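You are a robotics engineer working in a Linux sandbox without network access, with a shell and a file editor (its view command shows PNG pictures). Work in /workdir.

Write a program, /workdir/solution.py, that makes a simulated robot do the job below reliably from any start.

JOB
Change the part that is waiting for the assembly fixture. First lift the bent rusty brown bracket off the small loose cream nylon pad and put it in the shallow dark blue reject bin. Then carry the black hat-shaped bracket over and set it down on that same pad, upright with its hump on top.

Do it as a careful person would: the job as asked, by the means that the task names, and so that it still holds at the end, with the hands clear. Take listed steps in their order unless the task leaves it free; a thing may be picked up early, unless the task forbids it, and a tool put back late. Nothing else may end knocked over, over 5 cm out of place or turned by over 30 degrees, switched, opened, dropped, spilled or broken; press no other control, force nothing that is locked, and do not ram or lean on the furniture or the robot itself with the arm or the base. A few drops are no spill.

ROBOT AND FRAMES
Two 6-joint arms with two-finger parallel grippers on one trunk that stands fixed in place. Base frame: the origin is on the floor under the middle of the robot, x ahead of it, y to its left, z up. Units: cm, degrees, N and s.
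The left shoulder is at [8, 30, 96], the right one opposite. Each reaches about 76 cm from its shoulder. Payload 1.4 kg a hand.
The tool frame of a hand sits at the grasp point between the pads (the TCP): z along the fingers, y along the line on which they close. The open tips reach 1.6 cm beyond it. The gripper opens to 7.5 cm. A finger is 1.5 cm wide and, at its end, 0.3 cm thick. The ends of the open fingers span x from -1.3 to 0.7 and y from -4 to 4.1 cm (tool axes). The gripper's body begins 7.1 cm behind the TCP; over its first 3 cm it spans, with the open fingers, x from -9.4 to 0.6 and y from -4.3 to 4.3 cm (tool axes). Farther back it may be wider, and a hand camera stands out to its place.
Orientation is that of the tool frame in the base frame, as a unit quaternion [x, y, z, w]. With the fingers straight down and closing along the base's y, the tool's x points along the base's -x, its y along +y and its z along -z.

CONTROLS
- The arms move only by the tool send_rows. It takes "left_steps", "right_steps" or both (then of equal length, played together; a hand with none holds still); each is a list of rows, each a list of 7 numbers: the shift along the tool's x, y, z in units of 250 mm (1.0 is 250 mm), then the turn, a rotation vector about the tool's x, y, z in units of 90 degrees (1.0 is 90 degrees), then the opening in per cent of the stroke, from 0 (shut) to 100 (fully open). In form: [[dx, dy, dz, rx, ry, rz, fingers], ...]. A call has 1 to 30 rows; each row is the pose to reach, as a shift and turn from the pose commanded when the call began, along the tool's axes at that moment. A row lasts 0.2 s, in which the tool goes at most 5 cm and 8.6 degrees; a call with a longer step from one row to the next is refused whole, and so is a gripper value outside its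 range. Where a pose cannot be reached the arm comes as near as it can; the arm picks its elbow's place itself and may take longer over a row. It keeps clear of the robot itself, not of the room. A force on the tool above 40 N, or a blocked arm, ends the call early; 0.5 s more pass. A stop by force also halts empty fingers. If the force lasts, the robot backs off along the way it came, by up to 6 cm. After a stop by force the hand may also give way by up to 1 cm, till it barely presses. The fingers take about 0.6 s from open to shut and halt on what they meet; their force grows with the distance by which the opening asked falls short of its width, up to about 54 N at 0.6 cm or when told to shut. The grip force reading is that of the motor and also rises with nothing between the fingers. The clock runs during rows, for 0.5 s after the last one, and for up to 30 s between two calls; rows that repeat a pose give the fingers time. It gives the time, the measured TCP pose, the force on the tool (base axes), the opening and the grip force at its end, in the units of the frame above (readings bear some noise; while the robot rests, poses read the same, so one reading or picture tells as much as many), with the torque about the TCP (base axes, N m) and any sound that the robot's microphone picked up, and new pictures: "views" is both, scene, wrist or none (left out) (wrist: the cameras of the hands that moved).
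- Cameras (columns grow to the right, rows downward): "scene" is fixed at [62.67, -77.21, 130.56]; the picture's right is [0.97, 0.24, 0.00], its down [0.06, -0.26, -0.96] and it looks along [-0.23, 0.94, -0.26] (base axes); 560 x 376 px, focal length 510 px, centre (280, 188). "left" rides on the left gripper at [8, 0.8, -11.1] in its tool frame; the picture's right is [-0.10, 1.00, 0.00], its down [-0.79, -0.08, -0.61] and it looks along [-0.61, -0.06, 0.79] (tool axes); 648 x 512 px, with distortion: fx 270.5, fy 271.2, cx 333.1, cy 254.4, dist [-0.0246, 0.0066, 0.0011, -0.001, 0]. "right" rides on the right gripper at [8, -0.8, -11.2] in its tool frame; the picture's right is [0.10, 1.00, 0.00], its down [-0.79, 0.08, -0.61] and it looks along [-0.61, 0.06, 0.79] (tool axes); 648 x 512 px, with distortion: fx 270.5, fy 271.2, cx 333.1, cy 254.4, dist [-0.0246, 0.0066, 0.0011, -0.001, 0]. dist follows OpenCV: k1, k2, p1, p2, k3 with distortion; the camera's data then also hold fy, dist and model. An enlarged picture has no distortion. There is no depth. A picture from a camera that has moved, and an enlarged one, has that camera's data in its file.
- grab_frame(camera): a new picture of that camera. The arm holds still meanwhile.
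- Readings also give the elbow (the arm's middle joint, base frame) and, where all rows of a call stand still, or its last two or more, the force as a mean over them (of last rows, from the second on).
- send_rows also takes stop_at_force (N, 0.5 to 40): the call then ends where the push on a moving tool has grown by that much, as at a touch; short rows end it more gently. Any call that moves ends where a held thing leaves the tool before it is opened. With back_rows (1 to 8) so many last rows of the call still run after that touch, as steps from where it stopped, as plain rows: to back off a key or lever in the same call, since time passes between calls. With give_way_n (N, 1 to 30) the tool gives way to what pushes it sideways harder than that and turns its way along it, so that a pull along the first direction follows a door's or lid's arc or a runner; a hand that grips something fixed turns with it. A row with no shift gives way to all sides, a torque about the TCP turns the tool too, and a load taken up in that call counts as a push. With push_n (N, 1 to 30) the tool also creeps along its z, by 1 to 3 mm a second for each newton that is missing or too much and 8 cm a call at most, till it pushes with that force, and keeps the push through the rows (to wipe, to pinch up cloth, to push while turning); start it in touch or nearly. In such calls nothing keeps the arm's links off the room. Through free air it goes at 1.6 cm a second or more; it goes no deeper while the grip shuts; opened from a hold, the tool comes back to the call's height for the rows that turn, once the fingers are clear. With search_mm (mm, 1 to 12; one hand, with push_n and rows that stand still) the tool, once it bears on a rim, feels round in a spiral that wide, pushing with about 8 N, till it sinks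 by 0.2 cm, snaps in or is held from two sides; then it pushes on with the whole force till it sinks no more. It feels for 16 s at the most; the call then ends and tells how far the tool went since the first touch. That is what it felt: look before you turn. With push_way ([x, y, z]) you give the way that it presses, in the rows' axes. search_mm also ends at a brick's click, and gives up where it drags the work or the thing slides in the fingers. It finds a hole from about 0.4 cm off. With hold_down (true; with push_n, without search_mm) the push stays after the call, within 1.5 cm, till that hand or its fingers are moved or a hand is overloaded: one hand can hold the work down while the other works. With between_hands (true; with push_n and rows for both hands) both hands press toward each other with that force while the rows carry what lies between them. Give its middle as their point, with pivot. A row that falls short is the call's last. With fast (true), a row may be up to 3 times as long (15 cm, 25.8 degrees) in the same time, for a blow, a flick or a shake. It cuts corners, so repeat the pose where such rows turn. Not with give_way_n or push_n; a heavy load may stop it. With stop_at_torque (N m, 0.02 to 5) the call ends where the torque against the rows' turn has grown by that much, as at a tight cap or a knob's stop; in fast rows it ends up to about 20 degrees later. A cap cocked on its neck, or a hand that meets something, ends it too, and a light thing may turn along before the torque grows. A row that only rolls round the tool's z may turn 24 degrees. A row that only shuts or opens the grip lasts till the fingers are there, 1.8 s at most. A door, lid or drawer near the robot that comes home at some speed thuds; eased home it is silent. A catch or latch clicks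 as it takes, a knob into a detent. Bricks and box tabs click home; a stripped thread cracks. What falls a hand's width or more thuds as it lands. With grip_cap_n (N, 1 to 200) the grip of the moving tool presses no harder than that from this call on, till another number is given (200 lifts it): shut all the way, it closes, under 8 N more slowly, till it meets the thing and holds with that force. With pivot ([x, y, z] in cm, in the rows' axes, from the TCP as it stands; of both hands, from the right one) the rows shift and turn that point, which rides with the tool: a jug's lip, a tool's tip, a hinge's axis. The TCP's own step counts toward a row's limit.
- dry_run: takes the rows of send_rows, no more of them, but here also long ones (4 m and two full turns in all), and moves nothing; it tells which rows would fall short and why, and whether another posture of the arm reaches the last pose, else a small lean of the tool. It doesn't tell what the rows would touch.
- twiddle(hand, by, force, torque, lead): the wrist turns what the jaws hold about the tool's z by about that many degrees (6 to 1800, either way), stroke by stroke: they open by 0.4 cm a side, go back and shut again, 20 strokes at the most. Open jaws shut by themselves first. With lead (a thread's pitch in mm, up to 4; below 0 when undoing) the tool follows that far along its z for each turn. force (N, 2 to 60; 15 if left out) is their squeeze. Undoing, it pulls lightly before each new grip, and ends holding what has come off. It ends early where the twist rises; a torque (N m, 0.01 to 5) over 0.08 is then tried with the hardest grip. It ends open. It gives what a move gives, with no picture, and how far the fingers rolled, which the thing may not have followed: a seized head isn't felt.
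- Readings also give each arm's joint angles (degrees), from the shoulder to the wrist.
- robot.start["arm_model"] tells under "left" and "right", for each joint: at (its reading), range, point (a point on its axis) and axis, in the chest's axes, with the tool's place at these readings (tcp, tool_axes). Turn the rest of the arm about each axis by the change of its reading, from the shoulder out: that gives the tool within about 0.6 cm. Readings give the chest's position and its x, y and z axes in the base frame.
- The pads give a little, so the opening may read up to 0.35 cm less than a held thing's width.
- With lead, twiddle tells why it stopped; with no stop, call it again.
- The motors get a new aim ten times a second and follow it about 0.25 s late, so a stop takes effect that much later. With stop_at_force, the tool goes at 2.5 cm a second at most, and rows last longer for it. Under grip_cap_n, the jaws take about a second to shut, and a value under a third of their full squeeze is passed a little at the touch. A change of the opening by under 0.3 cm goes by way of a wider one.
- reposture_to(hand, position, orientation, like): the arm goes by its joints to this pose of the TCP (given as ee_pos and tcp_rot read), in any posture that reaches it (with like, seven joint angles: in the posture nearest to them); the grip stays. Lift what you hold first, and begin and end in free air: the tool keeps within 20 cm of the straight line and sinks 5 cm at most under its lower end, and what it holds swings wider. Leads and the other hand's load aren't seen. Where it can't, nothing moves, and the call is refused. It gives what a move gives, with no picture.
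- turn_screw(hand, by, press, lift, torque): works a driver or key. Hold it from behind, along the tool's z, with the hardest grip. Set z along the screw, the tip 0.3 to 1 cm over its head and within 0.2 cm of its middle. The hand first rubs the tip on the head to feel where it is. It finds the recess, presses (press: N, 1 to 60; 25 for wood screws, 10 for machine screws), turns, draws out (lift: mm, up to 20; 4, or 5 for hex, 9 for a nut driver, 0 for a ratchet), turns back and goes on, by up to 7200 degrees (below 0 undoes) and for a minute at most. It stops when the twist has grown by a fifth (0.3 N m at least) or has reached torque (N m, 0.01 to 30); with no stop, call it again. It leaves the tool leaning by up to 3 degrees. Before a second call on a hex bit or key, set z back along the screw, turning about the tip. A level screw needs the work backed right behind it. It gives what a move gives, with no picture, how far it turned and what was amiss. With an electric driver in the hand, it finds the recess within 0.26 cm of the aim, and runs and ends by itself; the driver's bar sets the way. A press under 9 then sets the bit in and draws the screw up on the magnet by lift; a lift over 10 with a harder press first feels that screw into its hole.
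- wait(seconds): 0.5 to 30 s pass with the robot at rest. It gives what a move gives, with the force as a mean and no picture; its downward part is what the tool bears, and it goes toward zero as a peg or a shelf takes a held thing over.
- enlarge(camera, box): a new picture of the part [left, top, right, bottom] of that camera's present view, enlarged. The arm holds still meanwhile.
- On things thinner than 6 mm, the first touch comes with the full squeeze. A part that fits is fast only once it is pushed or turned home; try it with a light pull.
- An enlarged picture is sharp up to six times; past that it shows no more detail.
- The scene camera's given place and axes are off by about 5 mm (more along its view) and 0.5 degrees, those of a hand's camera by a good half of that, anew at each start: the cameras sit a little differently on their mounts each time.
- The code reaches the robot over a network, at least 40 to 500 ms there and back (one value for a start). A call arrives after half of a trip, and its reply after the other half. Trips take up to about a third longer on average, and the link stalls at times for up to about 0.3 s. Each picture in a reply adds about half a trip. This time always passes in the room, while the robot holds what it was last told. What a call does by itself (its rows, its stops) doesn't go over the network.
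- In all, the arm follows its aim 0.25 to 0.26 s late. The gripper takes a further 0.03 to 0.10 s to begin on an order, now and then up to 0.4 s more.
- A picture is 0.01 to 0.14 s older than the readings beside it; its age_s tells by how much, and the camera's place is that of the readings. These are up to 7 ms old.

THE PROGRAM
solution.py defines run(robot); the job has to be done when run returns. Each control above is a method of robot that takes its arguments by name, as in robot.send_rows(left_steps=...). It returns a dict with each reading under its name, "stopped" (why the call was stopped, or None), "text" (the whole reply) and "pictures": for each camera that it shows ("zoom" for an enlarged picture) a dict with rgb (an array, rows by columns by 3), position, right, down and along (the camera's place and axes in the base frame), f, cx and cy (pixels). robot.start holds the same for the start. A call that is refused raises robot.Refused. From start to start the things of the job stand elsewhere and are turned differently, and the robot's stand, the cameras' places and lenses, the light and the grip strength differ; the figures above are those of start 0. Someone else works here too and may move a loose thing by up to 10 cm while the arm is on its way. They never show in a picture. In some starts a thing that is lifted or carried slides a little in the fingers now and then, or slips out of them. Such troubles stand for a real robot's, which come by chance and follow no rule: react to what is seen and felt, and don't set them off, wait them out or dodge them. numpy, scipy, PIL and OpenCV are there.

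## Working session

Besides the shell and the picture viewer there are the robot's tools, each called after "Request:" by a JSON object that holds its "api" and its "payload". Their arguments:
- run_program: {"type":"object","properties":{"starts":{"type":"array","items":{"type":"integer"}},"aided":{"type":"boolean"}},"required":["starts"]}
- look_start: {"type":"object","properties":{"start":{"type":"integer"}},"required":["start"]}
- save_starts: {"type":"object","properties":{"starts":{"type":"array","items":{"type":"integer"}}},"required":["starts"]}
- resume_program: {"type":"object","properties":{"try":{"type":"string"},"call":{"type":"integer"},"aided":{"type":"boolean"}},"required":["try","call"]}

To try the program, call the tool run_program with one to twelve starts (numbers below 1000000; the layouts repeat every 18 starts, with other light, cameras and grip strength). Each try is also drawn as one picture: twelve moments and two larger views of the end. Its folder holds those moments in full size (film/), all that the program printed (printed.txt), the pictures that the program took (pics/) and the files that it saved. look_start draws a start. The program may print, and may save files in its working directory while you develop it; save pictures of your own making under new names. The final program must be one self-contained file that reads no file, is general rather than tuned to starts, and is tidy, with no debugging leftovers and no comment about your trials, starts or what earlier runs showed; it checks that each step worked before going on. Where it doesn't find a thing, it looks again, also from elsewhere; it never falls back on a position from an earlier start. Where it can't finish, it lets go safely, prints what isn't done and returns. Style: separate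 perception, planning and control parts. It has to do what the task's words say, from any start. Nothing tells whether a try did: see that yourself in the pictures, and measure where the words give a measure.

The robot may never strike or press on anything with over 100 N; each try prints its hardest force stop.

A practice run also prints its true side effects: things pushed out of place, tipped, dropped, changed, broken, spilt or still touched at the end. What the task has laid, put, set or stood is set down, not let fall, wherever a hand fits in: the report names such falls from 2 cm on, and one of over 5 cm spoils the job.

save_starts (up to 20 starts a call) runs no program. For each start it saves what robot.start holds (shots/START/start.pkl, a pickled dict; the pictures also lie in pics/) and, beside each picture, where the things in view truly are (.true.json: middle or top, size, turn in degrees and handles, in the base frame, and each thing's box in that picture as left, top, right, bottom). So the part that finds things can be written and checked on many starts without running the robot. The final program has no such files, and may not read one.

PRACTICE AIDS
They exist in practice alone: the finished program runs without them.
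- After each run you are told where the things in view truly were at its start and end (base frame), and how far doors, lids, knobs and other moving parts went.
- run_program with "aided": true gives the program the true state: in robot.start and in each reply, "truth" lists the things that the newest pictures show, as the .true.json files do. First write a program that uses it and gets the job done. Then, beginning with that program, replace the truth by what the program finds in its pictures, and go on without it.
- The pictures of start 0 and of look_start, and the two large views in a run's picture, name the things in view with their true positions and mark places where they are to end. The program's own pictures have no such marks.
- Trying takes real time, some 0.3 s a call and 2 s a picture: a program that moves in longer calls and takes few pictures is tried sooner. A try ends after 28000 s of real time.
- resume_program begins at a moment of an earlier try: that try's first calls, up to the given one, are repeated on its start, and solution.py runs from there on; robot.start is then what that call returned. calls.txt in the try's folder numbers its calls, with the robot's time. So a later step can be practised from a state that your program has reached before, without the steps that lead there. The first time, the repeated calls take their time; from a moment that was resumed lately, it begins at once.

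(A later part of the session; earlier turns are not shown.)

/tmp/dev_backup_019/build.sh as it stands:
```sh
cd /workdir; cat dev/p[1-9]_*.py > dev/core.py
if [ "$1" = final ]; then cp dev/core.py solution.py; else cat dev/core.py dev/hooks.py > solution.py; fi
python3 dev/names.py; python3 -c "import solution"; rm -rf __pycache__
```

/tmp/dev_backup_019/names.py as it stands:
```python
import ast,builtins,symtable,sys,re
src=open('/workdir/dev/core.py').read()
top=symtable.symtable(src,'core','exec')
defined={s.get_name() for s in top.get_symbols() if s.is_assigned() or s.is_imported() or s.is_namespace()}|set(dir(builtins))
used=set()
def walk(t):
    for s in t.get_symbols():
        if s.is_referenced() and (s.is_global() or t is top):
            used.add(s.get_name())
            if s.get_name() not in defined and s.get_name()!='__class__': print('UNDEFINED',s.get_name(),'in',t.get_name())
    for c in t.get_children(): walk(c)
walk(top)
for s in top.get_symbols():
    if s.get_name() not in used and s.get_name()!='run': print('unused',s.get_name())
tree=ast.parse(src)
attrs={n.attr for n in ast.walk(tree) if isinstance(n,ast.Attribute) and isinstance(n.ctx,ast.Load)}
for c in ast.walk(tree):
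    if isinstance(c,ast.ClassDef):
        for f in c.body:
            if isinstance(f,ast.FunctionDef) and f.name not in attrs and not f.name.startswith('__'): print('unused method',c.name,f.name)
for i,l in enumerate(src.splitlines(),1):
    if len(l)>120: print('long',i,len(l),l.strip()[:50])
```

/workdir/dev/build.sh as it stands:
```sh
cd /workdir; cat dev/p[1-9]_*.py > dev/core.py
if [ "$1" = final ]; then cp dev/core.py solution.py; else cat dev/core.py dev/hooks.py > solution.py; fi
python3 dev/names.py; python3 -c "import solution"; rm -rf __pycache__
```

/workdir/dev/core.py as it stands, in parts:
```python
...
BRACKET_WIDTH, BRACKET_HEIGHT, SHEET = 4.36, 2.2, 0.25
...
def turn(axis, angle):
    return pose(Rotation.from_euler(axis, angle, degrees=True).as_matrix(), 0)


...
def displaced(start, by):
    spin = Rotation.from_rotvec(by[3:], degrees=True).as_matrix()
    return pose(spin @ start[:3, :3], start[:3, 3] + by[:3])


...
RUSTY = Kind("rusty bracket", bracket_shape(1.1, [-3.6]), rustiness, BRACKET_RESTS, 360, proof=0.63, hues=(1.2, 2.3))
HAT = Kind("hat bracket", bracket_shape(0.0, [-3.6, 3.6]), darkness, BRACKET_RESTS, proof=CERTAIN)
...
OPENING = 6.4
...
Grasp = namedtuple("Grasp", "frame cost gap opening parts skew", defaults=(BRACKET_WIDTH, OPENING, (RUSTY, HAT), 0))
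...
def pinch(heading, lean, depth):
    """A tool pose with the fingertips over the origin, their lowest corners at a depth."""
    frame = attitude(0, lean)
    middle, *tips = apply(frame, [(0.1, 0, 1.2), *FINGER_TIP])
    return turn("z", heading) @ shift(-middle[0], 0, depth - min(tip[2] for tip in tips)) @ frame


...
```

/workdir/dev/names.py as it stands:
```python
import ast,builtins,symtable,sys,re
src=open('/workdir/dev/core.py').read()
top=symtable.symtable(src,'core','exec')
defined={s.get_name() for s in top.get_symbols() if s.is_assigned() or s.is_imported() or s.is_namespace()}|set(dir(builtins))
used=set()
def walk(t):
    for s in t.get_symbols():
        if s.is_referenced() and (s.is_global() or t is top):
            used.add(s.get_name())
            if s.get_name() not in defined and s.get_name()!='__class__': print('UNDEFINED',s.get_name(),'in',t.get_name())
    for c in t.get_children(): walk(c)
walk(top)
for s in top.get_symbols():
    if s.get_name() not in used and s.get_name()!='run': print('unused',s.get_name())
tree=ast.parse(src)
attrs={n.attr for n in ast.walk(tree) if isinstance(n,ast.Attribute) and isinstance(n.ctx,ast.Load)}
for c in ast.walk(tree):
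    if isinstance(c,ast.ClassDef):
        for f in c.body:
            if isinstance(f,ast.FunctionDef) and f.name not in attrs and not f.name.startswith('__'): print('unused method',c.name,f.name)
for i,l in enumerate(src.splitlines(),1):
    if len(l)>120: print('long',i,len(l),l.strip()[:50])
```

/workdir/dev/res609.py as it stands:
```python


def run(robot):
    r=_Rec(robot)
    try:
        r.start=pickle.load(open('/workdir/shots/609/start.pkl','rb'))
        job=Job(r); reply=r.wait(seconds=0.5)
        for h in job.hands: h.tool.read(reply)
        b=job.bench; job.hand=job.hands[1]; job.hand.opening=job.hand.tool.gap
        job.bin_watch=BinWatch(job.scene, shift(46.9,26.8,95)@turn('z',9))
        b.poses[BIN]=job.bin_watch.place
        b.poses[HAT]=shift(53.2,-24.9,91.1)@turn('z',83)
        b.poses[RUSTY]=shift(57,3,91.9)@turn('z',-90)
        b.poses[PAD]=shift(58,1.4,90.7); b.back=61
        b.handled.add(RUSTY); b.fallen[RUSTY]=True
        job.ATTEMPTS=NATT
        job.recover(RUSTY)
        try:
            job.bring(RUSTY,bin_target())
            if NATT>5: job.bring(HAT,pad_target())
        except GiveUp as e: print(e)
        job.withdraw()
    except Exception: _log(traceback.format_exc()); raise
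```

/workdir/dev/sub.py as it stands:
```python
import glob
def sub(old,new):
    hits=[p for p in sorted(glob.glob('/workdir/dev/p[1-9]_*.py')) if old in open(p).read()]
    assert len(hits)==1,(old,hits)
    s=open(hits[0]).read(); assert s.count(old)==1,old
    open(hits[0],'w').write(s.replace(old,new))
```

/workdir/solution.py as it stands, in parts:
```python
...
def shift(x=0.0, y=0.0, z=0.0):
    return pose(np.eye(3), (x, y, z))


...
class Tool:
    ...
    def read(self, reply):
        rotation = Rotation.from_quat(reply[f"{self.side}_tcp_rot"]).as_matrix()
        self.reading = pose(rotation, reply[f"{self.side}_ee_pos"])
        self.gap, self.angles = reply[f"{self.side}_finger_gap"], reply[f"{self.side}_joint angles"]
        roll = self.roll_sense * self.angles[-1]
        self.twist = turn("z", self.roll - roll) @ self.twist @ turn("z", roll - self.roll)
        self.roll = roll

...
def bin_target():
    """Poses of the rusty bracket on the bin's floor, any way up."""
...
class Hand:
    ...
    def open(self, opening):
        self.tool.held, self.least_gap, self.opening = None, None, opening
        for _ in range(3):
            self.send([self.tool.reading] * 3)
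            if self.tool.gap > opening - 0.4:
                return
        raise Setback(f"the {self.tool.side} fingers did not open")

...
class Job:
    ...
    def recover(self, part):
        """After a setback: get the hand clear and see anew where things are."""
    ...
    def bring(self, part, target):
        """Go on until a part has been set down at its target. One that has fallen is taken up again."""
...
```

```bash
cd /workdir && for s in 605 602 612 613; do echo == $s; grep "GRASP\|hold\|SLIDE\|SETBACK" $(ls -d runs/*_start$s | tail -1)/log.txt | awk '/GRASP/{g=$0;f=1;next} f{print g; print; f=0}' | cut -c1-110; done
```

```text
== 605
[23 44s] GRASP rusty bracket left [58.2  0.8 93.1] h-17 r-10 l45 op7.0 c-4.0 sp4.3 rm3.2
[33 59s] SLIDE [-0.08  0.02  0.15] [-9.  1. -8.] s0.95 gap 4.96 tip [-0.01 -0.18 -0.17]
[52 85s] GRASP rusty bracket left [47.7 -1.5 92. ] h-60 r0 l36 op7.0 c-2.8 sp6.4 rm2.7
[63 101s]    hold [ 0.05 -0.01 -0.02] [2. 0. 2.] s0.97 gap 4.36 tip [-0.15  0.01 -0.7 ]
[90 144s] GRASP hat bracket right [ 48.4 -14.   92.4] h11 r0 l42 op7.0 c-4.0 sp10.7 rm3.6
[100 158s] SLIDE [0. 0. 0.] [0. 0. 0.] s0.25 gap 4.98 tip [ 0.   -0.03 -0.23]
== 602
[23 44s] GRASP rusty bracket right [58.3 -1.  92.7] h0 r8 l36 op7.5 c1.6 sp1.8 rm1.0
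[36 62s]    hold [-0.16 -0.05  0.06] [ 1. -0. -0.] s0.88 gap 6.56 tip [ 0.55 -0.18 -1.14]
[60 98s] GRASP rusty bracket left [51.5 -5.4 92. ] h-26 r0 l36 op7.0 c-2.8 sp2.2 rm2.9
[70 112s]    hold [-0.02 -0.02 -0.  ] [ 3. -0.  3.] s0.92 gap 4.39 tip [-0.26  0.01 -0.73]
[97 162s] GRASP hat bracket right [ 50.8 -17.6  92.4] h16 r0 l36 op7.0 c-4.0 sp11.6 rm5.2
[106 177s] SLIDE [-0.45  0.1   0.35] [-4. -0. -6.] s0.82 gap 5.13 tip [ 0.01  0.8  -0.56]
[128 202s] GRASP hat bracket right [ 52.1 -17.4  92.4] h-5 r0 l36 op7.0 c-4.0 sp10.0 rm5.2
[137 218s] SLIDE [-0.22  0.04  0.22] [-6.  0. -8.] s0.80 gap 5.0 tip [ 0.02  0.3  -0.21]
[158 244s] GRASP hat bracket right [ 52.  -18.   92.4] h-18 r0 l36 op7.0 c-4.0 sp8.7 rm4.5
[168 260s] SLIDE [-0.27  0.04  0.23] [-6.  0. -8.] s0.79 gap 5.07 tip [ 0.03  0.4  -0.33]
[190 287s] GRASP hat bracket right [ 51.9 -17.8  92.4] h-33 r0 l36 op7.0 c-4.0 sp7.1 rm3.7
[198 301s] SLIDE [-0.14  0.01  0.19] [-7.  0. -8.] s0.86 gap 5.13 tip [ 0.03  0.22 -0.47]
[219 327s] GRASP hat bracket right [ 51.5 -18.   92.4] h-44 r0 l36 op7.0 c-4.0 sp5.9 rm3.6
[228 342s] SLIDE [-0.18  0.    0.21] [-7.  0. -8.] s0.93 gap 5.03 tip [ 0.03  0.2  -0.25]
[248 365s] GRASP hat bracket right [ 51.8 -17.7  92.4] h-49 r0 l36 op7.0 c-4.0 sp5.3 rm3.2
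[257 380s] SLIDE [-0.13  0.03  0.17] [-6.  0. -8.] s0.93 gap 5.1 tip [ 0.03  0.34 -0.41]
[277 404s] GRASP hat bracket right [ 51.9 -17.8  92.4] h-64 r0 l36 op7.0 c-4.0 sp3.6 rm3.0
[289 422s] SLIDE [-0.15 -0.02  0.1 ] [-7.  0. -8.] s0.90 gap 5.13 tip [ 0.05  0.19 -0.44]
[308 445s] GRASP hat bracket right [ 51.6 -17.7  92.4] h-64 r0 l36 op7.0 c-4.0 sp3.5 rm3.4
[316 459s] SLIDE [-0.31  0.06  0.23] [-6.  0. -8.] s0.91 gap 5.03 tip [ 0.02  0.5  -0.32]
[334 482s] GRASP hat bracket right [ 51.4 -19.8  92.4] h-42 r0 l36 op7.0 c-4.0 sp6.4 rm3.8
[343 497s] SLIDE [-0.15 -0.01  0.18] [6. 0. 8.] s0.90 gap 5.03 tip [-0.02  0.22 -0.3 ]
[362 520s] GRASP hat bracket right [ 51.5 -19.7  92.4] h-41 r0 l36 op7.0 c-4.0 sp6.5 rm3.7
[371 535s] SLIDE [-0.16  0.01  0.12] [7. 0. 8.] s0.90 gap 4.96 tip [-0.03  0.14 -0.16]
[391 558s] GRASP hat bracket right [ 51.7 -19.9  92.4] h-27 r0 l36 op7.0 c-4.0 sp8.1 rm4.2
[400 573s] SLIDE [-0.17 -0.01  0.16] [8. 0. 8.] s0.80 gap 4.96 tip [-0.04  0.29 -0.15]
[420 595s] GRASP hat bracket right [ 51.5 -19.9  92.4] h-26 r0 l36 op7.0 c-4.0 sp8.2 rm4.5
[428 610s] SLIDE [-0.23  0.    0.18] [ 8. -0.  8.] s0.81 gap 4.96 tip [-0.04  0.2  -0.12]
[449 634s] GRASP hat bracket right [ 52.  -20.2  92.4] h-11 r-0 l36 op7.0 c-4.0 sp9.7 rm5.1
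[458 650s] SLIDE [-0.25 -0.02  0.28] [ 8. -0.  8.] s0.83 gap 5.07 tip [-0.04  0.34 -0.32]
[480 675s] GRASP hat bracket right [ 51.9 -20.4  92.4] h-13 r-0 l36 op7.0 c-4.0 sp9.6 rm5.1
[488 689s] SLIDE [-0.3  -0.02  0.26] [ 7. -0.  8.] s0.84 gap 5.1 tip [-0.03  0.3  -0.4 ]
== 612
[22 48s] GRASP rusty bracket left [57.9 14.7 93.2] h-20 r-10 l40 op7.0 c-4.0 sp7.9 rm3.2
[30 63s] SLIDE [-0.05 -0.01  0.13] [-7.  2. -7.] s0.92 gap 4.79 tip [-0.03 -0.11  0.12]
[53 95s] GRASP rusty bracket left [52.   4.2 92. ] h-87 r0 l36 op7.0 c-2.8 sp3.4 rm3.4
[61 109s]    hold [ 0.02  0.04 -0.01] [-2.  0.  2.] s0.99 gap 4.34 tip [-0.16 -0.07 -0.76]
[88 165s] GRASP hat bracket right [53.5 -9.1 92.4] h-7 r0 l36 op7.0 c-4.0 sp7.4 rm4.2
[103 186s] SLIDE [-0.24 -0.04  0.14] [7. 0. 7.] s0.85 gap 5.08 tip [-0.03  0.46 -0.41]
[127 222s] GRASP hat bracket left [51.3 -9.8 92.4] h-31 r-0 l42 op7.0 c-4.0 sp2.4 rm3.6
[140 241s] SLIDE [ 0.02 -0.01 -0.  ] [-8.  0. -8.] s0.88 gap 5.08 tip [ 0.03  0.13 -0.34]
== 613
[27 51s] GRASP rusty bracket left [57.1 13.7 93.2] h18 r-9 l44 op7.0 c-4.0 sp8.0 rm2.4
[35 66s] SETBACK the rusty bracket has slipped
[48 98s] GRASP rusty bracket left [56.6 13.7 93.1] h25 r-9 l45 op7.0 c-4.0 sp7.3 rm2.5
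[57 112s] SLIDE [0. 0. 0.] [0. 0. 0.] s0.35 gap 5.06 tip [-0.    0.26 -0.38]
[72 140s] GRASP rusty bracket left [56.  12.1 92.9] h-38 r7 l25 op7.0 c-2.8 sp2.3 rm2.5
[81 153s]    hold [ 0.05 -0.04  0.13] [ 1.  3. -2.] s0.93 gap 4.32 tip [-0.2   0.06 -0.47]
[109 202s] GRASP hat bracket left [57.3  3.  91.9] h-29 r0 l42 op7.0 c-2.8 sp4.9 rm3.1
[119 216s]    hold [-0.13  0.02  0.09] [-2. -0.  0.] s0.75 gap 4.34 tip [ 0.14  0.04 -0.76]
```

```bash
cd /workdir && python3 - <<'E'
import sys; sys.path.insert(0,'dev')
from sub import sub
sub("# Its skew is the angle","# Its swivel is the angle")
sub('''Grasp = namedtuple("Grasp", "frame cost gap opening parts skew", defaults=(BRACKET_WIDTH, OPENING, (RUSTY, HAT), 0))''',
'''Grasp = namedtuple("Grasp", "frame cost gap opening parts swivel", defaults=(BRACKET_WIDTH, OPENING, (RUSTY, HAT), 0))''')
sub('''            # Hemmed in: askew, across its width or by the walls of its hump.
            grasps.append(Grasp(pinch(along + skew, lean, -0.8), 7.0, opening=7.0, skew=skew))
            grasps.append(Grasp(pinch(across + skew, lean, -0.3), 7.0, 4.8, 7.0, skew=skew))
''','''            # Hemmed in: askew. A grip across its width squares it; one by the walls of its hump does so only in part.
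            grasps.append(Grasp(pinch(along + skew, lean, -0.8), 11.0, opening=7.0, swivel=skew))
            grasps.append(Grasp(pinch(across + skew, lean, -0.3), 13.0, 5.05, 7.0, swivel=0.4 * skew))
''')
sub('squared = planned @ turn("z", grasp.skew)','swivelled = planned @ turn("z", grasp.swivel)')
sub("displaced(squared,","displaced(swivelled,")
E
sh dev/build.sh; awk 'length>120' dev/core.py; grep "pad\|TOUCH\|SETBACK" runs/059_start613/log.txt | grep -v GOAL | cut -c1-120; echo; grep -c "GOAL None" runs/059_start602/log.txt; grep " pad " runs/059_start602/log.txt | head -3
```

```text
[35 66s] SETBACK the rusty bracket has slipped
[59 116s] SETBACK the rusty bracket has slipped
[100 185s] TOUCH True above -0.24 leeway 2.5 load [50.  47.  91.2] y91 t1
[126 226s]    track pad [58.9 18.6 92. ] y-4 t6 s0.28 v0.58 e0.17 d[1.  5.1 1.3] [ 5. -3. -3.]
[129 227s]    track pad [55.2 14.8 94.6] y-2 t4 s0.33 v0.78 e0.20 d[-2.8  1.3  3.9] [ 4. -1. -1.]
[129 227s] SETBACK the pad does not show where it was
[131 227s]    track pad [55.3 15.  94.5] y-3 t4 s0.34 v0.79 e0.19 d[-2.6  1.4  3.8] [ 3. -2. -2.]
[135 233s]    identify pad [57.2 14.9 90.5] y46 t1 s0.94 v1.00 e0.88 
[139 238s]    track pad [57.2 14.8 90.6] y46 t2 s0.90 v0.64 e0.78 d[ 0.  -0.2 -0.1] [-0. -2.  1.]
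[142 240s]    track pad [57.2 14.9 90.7] y46 t0 s0.87 v0.57 e0.72 d[ 0. -0. -0.] [-0.  0.  0.]
[150 250s] TOUCH True above 0.20 leeway 0.9 load [57.4 14.7 92.7] y-167 t2

45
```

Request:
{"api": "run_program", "payload": {"starts": [630,631,633,634,635,636,637,638,639,643,646,647]}}

```text
start 630: the program ran to its end; ended at 235 s after 129 calls; force stops 0; side effects: none; picture: runs/060_start630/film.png
truly, at the start (base frame, cm): bent rusty bracket middle [58.0, 14.8, 91.9], turned -90.0 degrees; blue reject bin middle [48.7, 49.7, 95.0], turned -25.0 degrees; black hat bracket middle [54.2, -9.8, 91.1], turned 64.0 degrees; spare nylon rest pad middle [58.0, 14.6, 90.7], turned -90.0 degrees; fixture clamp switch middle [68.3, -44.0, 98.8], turned to 0.0 degrees (shut 0.0, open 90.0)
truly, at the end (base frame, cm): bent rusty bracket middle [50.4, 53.7, 91.5], turned 82.0 degrees; blue reject bin middle [48.7, 49.7, 95.0], turned -25.0 degrees; black hat bracket middle [58.5, 14.9, 92.5], turned 44.0 degrees; spare nylon rest pad middle [57.9, 14.8, 90.7], turned -90.0 degrees
truly, parts that move: fixture clamp switch turns from 0 (shut) to 90 (open) degrees: 0 at the start, 0 to 0 on the way, 0 at the end; front left clamp arm turns from 0 (shut) to 115 (open) degrees: 115 at the start, 115 to 115 on the way, 115 at the end; main switch turns from 0 (shut) to 90 (open) degrees: 90 at the start, 90 to 90 on the way, 90 at the end
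Done: the rusty bracket is in the reject bin and the hat bracket stands on the pad.

start 631: the program ran to its end; ended at 187 s after 113 calls; force stops 0; side effects: none; picture: runs/060_start631/film.png
truly, at the start (base frame, cm): bent rusty bracket middle [58.0, 13.1, 91.9], turned -90.0 degrees; blue reject bin middle [48.9, 42.3, 95.0], turned -18.0 degrees; black hat bracket middle [58.1, 2.2, 91.1], turned -10.0 degrees; spare nylon rest pad middle [58.0, 12.9, 90.7], turned -90.0 degrees; fixture clamp switch middle [68.3, -44.0, 98.8], turned to 0.0 degrees (shut 0.0, open 90.0)
truly, at the end (base frame, cm): bent rusty bracket middle [49.0, 38.1, 91.5], turned -90.0 degrees; blue reject bin middle [48.9, 42.3, 95.0], turned -18.0 degrees; black hat bracket middle [57.9, 13.0, 92.5], turned 31.0 degrees; spare nylon rest pad middle [57.9, 12.8, 90.7], turned -90.0 degrees
truly, parts that move: fixture clamp switch turns from 0 (shut) to 90 (open) degrees: 0 at the start, 0 to 0 on the way, 0 at the end; front left clamp arm turns from 0 (shut) to 115 (open) degrees: 115 at the start, 115 to 115 on the way, 115 at the end
Done: the rusty bracket is in the reject bin and the hat bracket stands on the pad.

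start 633: the program ran to its end; ended at 370 s after 191 calls; force stops 0; side effects: none; picture: runs/060_start633/film.png
truly, at the start (base frame, cm): bent rusty bracket middle [68.0, -16.9, 91.9], turned -90.0 degrees; blue reject bin middle [60.6, 13.2, 95.0], turned -9.0 degrees; black hat bracket middle [58.2, -23.9, 91.1], turned -89.0 degrees; spare nylon rest pad middle [68.0, -17.1, 90.7], turned -90.0 degrees
truly, at the end (base frame, cm): bent rusty bracket middle [61.4, 9.1, 91.5], turned -81.0 degrees; blue reject bin middle [60.6, 13.2, 95.0], turned -9.0 degrees; black hat bracket middle [68.4, -17.5, 92.5], turned -60.0 degrees; spare nylon rest pad middle [68.1, -17.6, 90.7], turned -90.0 degrees
truly, parts that move: front left clamp arm turns from 0 (shut) to 115 (open) degrees: 115 at the start, 115 to 115 on the way, 115 at the end
Looking again: the rusty bracket has slipped.
Looking again: the rusty bracket has slipped.
Done: the rusty bracket is in the reject bin and the hat bracket stands on the pad.

start 634: the program ran to its end; ended at 275 s after 144 calls; force stops 0; side effects: none; picture: runs/060_start634/film.png
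truly, at the start (base frame, cm): bent rusty bracket middle [58.0, -5.0, 91.9], turned -90.0 degrees; blue reject bin middle [49.2, 24.0, 95.0], turned 167.0 degrees; black hat bracket middle [51.0, -32.8, 91.1], turned -68.0 degrees; spare nylon rest pad middle [58.0, -5.2, 90.7], turned -90.0 degrees
truly, at the end (base frame, cm): bent rusty bracket middle [49.6, 19.5, 91.5], turned -85.0 degrees; blue reject bin middle [49.2, 24.0, 95.0], turned 167.0 degrees; black hat bracket middle [58.5, -5.5, 92.5], turned 31.0 degrees; spare nylon rest pad middle [57.9, -5.6, 90.7], turned -91.0 degrees
truly, parts that move: front left clamp arm turns from 0 (shut) to 115 (open) degrees: 115 at the start, 115 to 115 on the way, 115 at the end; fixture clamp switch turns from 0 (shut) to 90 (open) degrees: 0 at the start, 0 to 0 on the way, 0 at the end; main switch turns from 0 (shut) to 90 (open) degrees: 90 at the start, 90 to 90 on the way, 90 at the end; gun test button slides from 0 (shut) to 4 (open) mm: -0 at the start, -0 to -0 on the way, -0 at the end; far clamp switch turns from 0 (shut) to 90 (open) degrees: 90 at the start, 90 to 90 on the way, 90 at the end
Done: the rusty bracket is in the reject bin and the hat bracket stands on the pad.

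start 635: the program ran to its end; ended at 263 s after 128 calls; force stops 0; side effects: none; picture: runs/060_start635/film.png
truly, at the start (base frame, cm): bent rusty bracket middle [53.0, -7.3, 91.9], turned -90.0 degrees; blue reject bin middle [47.5, 17.0, 95.0], turned 7.0 degrees; black hat bracket middle [41.9, -16.5, 91.1], turned -96.0 degrees; spare nylon rest pad middle [53.0, -7.5, 90.7], turned -90.0 degrees
truly, at the end (base frame, cm): blue reject bin middle [47.5, 17.0, 95.0], turned 7.0 degrees; black hat bracket middle [53.2, -7.4, 92.5], turned -143.0 degrees; spare nylon rest pad middle [52.9, -7.5, 90.7], turned -90.0 degrees; fixture clamp switch middle [63.3, -49.0, 98.8], turned to 0.0 degrees (shut 0.0, open 90.0)
truly, parts that move: fixture clamp switch turns from 0 (shut) to 90 (open) degrees: 0 at the start, 0 to 0 on the way, 0 at the end; main switch turns from 0 (shut) to 90 (open) degrees: 90 at the start, 90 to 90 on the way, 90 at the end; gun test button slides from 0 (shut) to 4 (open) mm: -0 at the start, -0 to -0 on the way, -0 at the end; far clamp switch turns from 0 (shut) to 90 (open) degrees: 90 at the start, 90 to 90 on the way, 90 at the end; reset button slides from 0 (shut) to 4 (open) mm: -0 at the start, -0 to -0 on the way, -0 at the end; front right clamp arm turns from 0 (shut) to 115 (open) degrees: 115 at the start, 115 to 115 on the way, 115 at the end; front left clamp arm turns from 0 (shut) to 115 (open) degrees: 115 at the start, 115 to 115 on the way, 115 at the end
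Done: the rusty bracket is in the reject bin and the hat bracket stands on the pad.

start 636: the program ran to its end; ended at 346 s after 174 calls; force stops 0; side effects: none; picture: runs/060_start636/film.png
truly, at the start (base frame, cm): bent rusty bracket middle [53.0, -6.1, 91.9], turned -90.0 degrees; blue reject bin middle [43.3, 26.5, 95.0], turned -13.0 degrees; black hat bracket middle [41.7, -25.2, 91.1], turned -55.0 degrees; spare nylon rest pad middle [53.0, -6.3, 90.7], turned -90.0 degrees
truly, at the end (base frame, cm): bent rusty bracket middle [43.8, 22.1, 91.5], turned -86.0 degrees; blue reject bin middle [43.3, 26.5, 95.0], turned -13.0 degrees; black hat bracket middle [52.8, -6.0, 92.5], turned -35.0 degrees; spare nylon rest pad middle [53.0, -6.2, 90.7], turned -90.0 degrees; fixture clamp switch middle [63.3, -44.0, 98.8], turned to 0.0 degrees (shut 0.0, open 90.0)
truly, parts that move: fixture clamp switch turns from 0 (shut) to 90 (open) degrees: 0 at the start, 0 to 0 on the way, 0 at the end; gun test button slides from 0 (shut) to 4 (open) mm: -0 at the start, -0 to -0 on the way, -0 at the end; main switch turns from 0 (shut) to 90 (open) degrees: 90 at the start, 90 to 90 on the way, 90 at the end; far clamp switch turns from 0 (shut) to 90 (open) degrees: 90 at the start, 90 to 90 on the way, 90 at the end; reset button slides from 0 (shut) to 4 (open) mm: -0 at the start, -0 to -0 on the way, -0 at the end; front right clamp arm turns from 0 (shut) to 115 (open) degrees: 115 at the start, 115 to 115 on the way, 115 at the end
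Looking again: the rusty bracket is not where it was.
Done: the rusty bracket is in the reject bin and the hat bracket stands on the pad.

start 637: the program ran to its end; ended at 314 s after 173 calls; force stops 0; side effects: none; picture: runs/060_start637/film.png
truly, at the start (base frame, cm): bent rusty bracket middle [58.0, -9.5, 91.9], turned -90.0 degrees; blue reject bin middle [51.8, 15.2, 95.0], turned -132.0 degrees; black hat bracket middle [50.6, -31.3, 91.1], turned -157.0 degrees; spare nylon rest pad middle [58.0, -9.7, 90.7], turned -90.0 degrees
truly, at the end (base frame, cm): bent rusty bracket middle [50.7, 15.6, 91.5], turned 158.0 degrees; blue reject bin middle [51.8, 15.2, 95.0], turned -132.0 degrees; black hat bracket middle [58.6, -9.9, 92.5], turned -148.0 degrees; spare nylon rest pad middle [58.0, -9.7, 90.7], turned -90.0 degrees
truly, parts that move: front left clamp arm turns from 0 (shut) to 115 (open) degrees: 115 at the start, 115 to 115 on the way, 115 at the end; fixture clamp switch turns from 0 (shut) to 90 (open) degrees: 0 at the start, 0 to 0 on the way, 0 at the end; main switch turns from 0 (shut) to 90 (open) degrees: 90 at the start, 90 to 90 on the way, 90 at the end; gun test button slides from 0 (shut) to 4 (open) mm: -0 at the start, -0 to -0 on the way, -0 at the end; far clamp switch turns from 0 (shut) to 90 (open) degrees: 90 at the start, 90 to 90 on the way, 90 at the end; front right clamp arm turns from 0 (shut) to 115 (open) degrees: 115 at the start, 115 to 115 on the way, 115 at the end
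Looking again: the rusty bracket is not where it was.
Looking again: the rusty bracket has slipped.
Done: the rusty bracket is in the reject bin and the hat bracket stands on the pad.

start 638: the program ran to its end; ended at 264 s after 147 calls; force stops 0; side effects: none; picture: runs/060_start638/film.png
truly, at the start (base frame, cm): bent rusty bracket middle [58.0, -0.3, 91.9], turned -90.0 degrees; blue reject bin middle [49.6, 22.6, 95.0], turned -1.0 degrees; black hat bracket middle [50.5, -17.8, 91.1], turned 125.0 degrees; spare nylon rest pad middle [58.0, -0.5, 90.7], turned -90.0 degrees
truly, at the end (base frame, cm): bent rusty bracket middle [50.8, 18.4, 91.5], turned -91.0 degrees; blue reject bin middle [49.6, 22.6, 95.0], turned -1.0 degrees; black hat bracket middle [58.2, -0.6, 92.5], turned -137.0 degrees; spare nylon rest pad middle [58.0, -0.6, 90.7], turned -90.0 degrees
truly, parts that move: fixture clamp switch turns from 0 (shut) to 90 (open) degrees: 0 at the start, 0 to 0 on the way, 0 at the end; main switch turns from 0 (shut) to 90 (open) degrees: 90 at the start, 90 to 90 on the way, 90 at the end; gun test button slides from 0 (shut) to 4 (open) mm: -0 at the start, -0 to -0 on the way, -0 at the end
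Looking again: the rusty bracket has slipped.
Done: the rusty bracket is in the reject bin and the hat bracket stands on the pad.

start 639: the program ran to its end; ended at 213 s after 130 calls; force stops 0; side effects: none; picture: runs/060_start639/film.png
truly, at the start (base frame, cm): bent rusty bracket middle [63.0, -4.4, 91.9], turned -90.0 degrees; blue reject bin middle [50.3, 35.3, 95.0], turned -179.0 degrees; black hat bracket middle [64.7, -27.5, 91.1], turned 0.0 degrees; spare nylon rest pad middle [63.0, -4.6, 90.7], turned -90.0 degrees; fixture clamp switch middle [73.3, -39.0, 98.8], turned to 0.0 degrees (shut 0.0, open 90.0)
truly, at the end (base frame, cm): bent rusty bracket middle [50.5, 37.1, 91.5], turned 91.0 degrees; blue reject bin middle [50.3, 35.3, 95.0], turned -179.0 degrees; black hat bracket middle [63.0, -4.6, 92.5], turned 29.0 degrees; spare nylon rest pad middle [62.7, -4.8, 90.7], turned -87.0 degrees
truly, parts that move: fixture clamp switch turns from 0 (shut) to 90 (open) degrees: 0 at the start, 0 to 0 on the way, 0 at the end; main switch turns from 0 (shut) to 90 (open) degrees: 90 at the start, 90 to 90 on the way, 90 at the end; front right clamp arm turns from 0 (shut) to 115 (open) degrees: 115 at the start, 115 to 115 on the way, 115 at the end; gun test button slides from 0 (shut) to 4 (open) mm: -0 at the start, -0 to -0 on the way, -0 at the end; far clamp switch turns from 0 (shut) to 90 (open) degrees: 90 at the start, 90 to 90 on the way, 90 at the end; reset button slides from 0 (shut) to 4 (open) mm: -0 at the start, -0 to -0 on the way, -0 at the end; emergency stop button slides from 0 (shut) to 8 (open) mm: 0 at the start, 0 to 0 on the way, 0 at the end; air valve lever turns from 0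 (shut) to 90 (open) degrees: 90 at the start, 90 to 90 on the way, 90 at the end
Done: the rusty bracket is in the reject bin and the hat bracket stands on the pad.

start 643: the program ran to its end; ended at 237 s after 121 calls; force stops 0; side effects: none; picture: runs/060_start643/film.png
truly, at the start (base frame, cm): bent rusty bracket middle [63.0, -7.7, 91.9], turned -90.0 degrees; blue reject bin middle [52.9, 30.2, 95.0], turned 16.0 degrees; black hat bracket middle [52.2, -9.5, 91.1], turned -53.0 degrees; spare nylon rest pad middle [63.0, -7.9, 90.7], turned -90.0 degrees
truly, at the end (base frame, cm): bent rusty bracket middle [54.3, 25.6, 91.5], turned -56.0 degrees; blue reject bin middle [52.9, 30.2, 95.0], turned 16.0 degrees; black hat bracket middle [63.0, -8.0, 92.5], turned 32.0 degrees; spare nylon rest pad middle [62.9, -7.9, 90.7], turned -90.0 degrees
truly, parts that move: front left clamp arm turns from 0 (shut) to 115 (open) degrees: 115 at the start, 115 to 115 on the way, 115 at the end
Done: the rusty bracket is in the reject bin and the hat bracket stands on the pad.

start 646: the program ran to its end; ended at 241 s after 140 calls; force stops 0; side effects: none; picture: runs/060_start646/film.png
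truly, at the start (base frame, cm): bent rusty bracket middle [53.0, -7.2, 91.9], turned -90.0 degrees; blue reject bin middle [43.4, 24.4, 95.0], turned 8.0 degrees; black hat bracket middle [36.3, -19.8, 91.1], turned -14.0 degrees; spare nylon rest pad middle [53.0, -7.4, 90.7], turned -90.0 degrees; fixture clamp switch middle [63.3, -49.0, 98.8], turned to 0.0 degrees (shut 0.0, open 90.0); gun test button middle [63.3, -59.0, 98.3], slid to -0.0 (shut 0.0, open 0.4)
truly, at the end (base frame, cm): bent rusty bracket middle [43.1, 20.2, 91.5], turned -83.0 degrees; blue reject bin middle [43.4, 24.8, 95.0], turned 7.0 degrees; black hat bracket middle [52.9, -7.4, 92.5], turned -28.0 degrees; spare nylon rest pad middle [53.0, -7.5, 90.7], turned -90.0 degrees; fixture clamp switch middle [63.3, -49.0, 98.8], turned to 0.0 degrees (shut 0.0, open 90.0)
truly, parts that move: fixture clamp switch turns from 0 (shut) to 90 (open) degrees: 0 at the start, 0 to 0 on the way, 0 at the end; gun test button slides from 0 (shut) to 4 (open) mm: -0 at the start, -0 to -0 on the way, -0 at the end; main switch turns from 0 (shut) to 90 (open) degrees: 90 at the start, 90 to 90 on the way, 90 at the end
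Done: the rusty bracket is in the reject bin and the hat bracket stands on the pad.

start 647: the program ran to its end; ended at 312 s after 195 calls; force stops 0; side effects: none; picture: runs/060_start647/film.png
truly, at the start (base frame, cm): bent rusty bracket middle [68.0, -16.6, 91.9], turned -90.0 degrees; blue reject bin middle [57.8, 16.2, 95.0], turned 178.0 degrees; black hat bracket middle [59.8, -30.9, 91.1], turned 113.0 degrees; spare nylon rest pad middle [68.0, -16.8, 90.7], turned -90.0 degrees
truly, at the end (base frame, cm): bent rusty bracket middle [59.4, 12.2, 91.5], turned -73.0 degrees; blue reject bin middle [57.8, 16.2, 95.0], turned 178.0 degrees; black hat bracket middle [67.8, -16.7, 92.5], turned 130.0 degrees; spare nylon rest pad middle [67.8, -16.9, 90.7], turned -88.0 degrees
truly, parts that move: fixture clamp switch turns from 0 (shut) to 90 (open) degrees: 0 at the start, 0 to 0 on the way, 0 at the end; main switch turns from 0 (shut) to 90 (open) degrees: 90 at the start, 90 to 90 on the way, 90 at the end; gun test button slides from 0 (shut) to 4 (open) mm: -0 at the start, -0 to -0 on the way, -0 at the end; far clamp switch turns from 0 (shut) to 90 (open) degrees: 90 at the start, 90 to 90 on the way, 90 at the end; front right clamp arm turns from 0 (shut) to 115 (open) degrees: 115 at the start, 115 to 115 on the way, 115 at the end
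Looking again: the hat bracket has slipped.
Looking again: the hat bracket has slipped.
Done: the rusty bracket is in the reject bin and the hat bracket stands on the pad.
```

```bash
cd /workdir && python3 - <<'E'
s=open('dev/res609.py').read()
s=s.replace('shots/609','shots/602').replace("shift(46.9,26.8,95)@turn('z',9)","shift(49.6,22.6,95)@turn('z',-1)").replace("shift(53.2,-24.9,91.1)@turn('z',83)","shift(51.6,-20.4,91.1)@turn('z',61)")
s=s.replace("shift(57,3,91.9)@turn('z',-90)","shift(49.9,18.5,91.5)@turn('z',-90)").replace("shift(58,1.4,90.7); b.back=61","shift(58,-.5,90.7); b.back=61")
s=s.replace("b.handled.add(RUSTY); b.fallen[RUSTY]=True","b.handled|={RUSTY,HAT}").replace("job.recover(RUSTY)","job.recover(HAT)").replace("job.bring(RUSTY,bin_target())","pass")
open('dev/res602.py','w').write(s)
E
sh dev/build.sh; (echo "NATT=14"; cat dev/res602.py) >> solution.py
```

```text
(no output)
```

Request:
{"api": "save_starts", "payload": {"starts": [602]}}

```text
shots/602: start.pkl, pics/000_scene.true.json, pics/000_right.true.json, pics/000_left.true.json
```

Request:
{"api": "resume_program", "payload": {"try": "runs/059_start602", "call": 480}}

```text
start 602: the program ran to its end; ended at 762 s after 62 calls; force stops 0; side effects: none; picture: runs/062_start602/film.png
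truly, at the start (base frame, cm): bent rusty bracket middle [58.0, -0.3, 91.9], turned -90.0 degrees; blue reject bin middle [49.6, 22.6, 95.0], turned -1.0 degrees; black hat bracket middle [50.5, -17.8, 91.1], turned 125.0 degrees; spare nylon rest pad middle [58.0, -0.5, 90.7], turned -90.0 degrees
truly, at the end (base frame, cm): bent rusty bracket middle [49.9, 18.5, 91.5], turned -90.0 degrees; blue reject bin middle [49.6, 22.6, 95.0], turned -1.0 degrees; black hat bracket middle [65.5, -6.5, 92.5], turned 23.0 degrees; spare nylon rest pad middle [65.6, -6.4, 90.7], turned -91.0 degrees
truly, parts that move: fixture clamp switch turns from 0 (shut) to 90 (open) degrees: 0 at the start, 0 to 0 on the way, 0 at the end; far clamp switch turns from 0 (shut) to 90 (open) degrees: 90 at the start, 90 to 90 on the way, 90 at the end; front right clamp arm turns from 0 (shut) to 115 (open) degrees: 115 at the start, 115 to 115 on the way, 115 at the end
Looking again: the pad does not show where it was.
```

```bash
cd /workdir && grep " pad\|SETBACK\|TOUCH" $(ls -d runs/*_start602 | tail -1)/log.txt | grep -v GOAL | cut -c1-130 | head -24; sh dev/build.sh final
```

```text
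[29 715s]    track pad [60.4 -2.5 91.7] y-6 t3 s0.32 v0.79 e0.19 d[ 2.4 -2.   1. ] [-3.  1. -6.]
[32 717s]    track pad [57.7 -2.  94.6] y9 t13 s0.40 v0.66 e0.22 d[-0.3 -1.5  3.9] [ 6. 12.  8.]
[32 717s] SETBACK the pad does not show where it was
[34 717s]    track pad [57.8 -1.9 94.6] y8 t13 s0.42 v0.67 e0.22 d[-0.2 -1.4  3.9] [ 5. 12.  7.]
[38 723s]    identify pad [65.2 -5.7 90.7] y180 t0 s0.94 v1.00 e0.86 
[42 729s]    track pad [65.7 -6.1 90.7] y179 t1 s0.80 v1.00 e0.70 d[ 0.5 -0.4  0. ] [ 0. -1. -0.]
[46 732s]    track pad [65.6 -6.1 90.9] y179 t1 s0.91 v1.00 e0.81 d[ 0.4 -0.4  0.2] [ 0. -1. -0.]
[50 738s]    track pad [64.1 -6.  91.1] y-179 t3 s0.75 v0.63 e0.46 d[-1.1 -0.3  0.4] [1. 3. 2.]
[55 745s] TOUCH True above 0.46 leeway 0.9 load [65.3 -5.7 93. ] y24 t4
```

```bash
cd /workdir && cmp solution.py dev/core.py && echo same && awk 'length>120' solution.py; grep -n -i "truth\|pickle\|imwrite\|_log\|NATT\|runs/" solution.py; tail -5 solution.py; ls -d runs/*_start7[0-2][0-9] 2>/dev/null
```

```text
same
        job.bring(HAT, pad_target())
        print("Done: the rusty bracket is in the reject bin and the hat bracket stands on the pad.")
    except (GiveUp, Setback, robot.Refused) as reason:
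        print(f"Not done: {' and '.join(to_do)} ({reason}).")
    job.withdraw()
```

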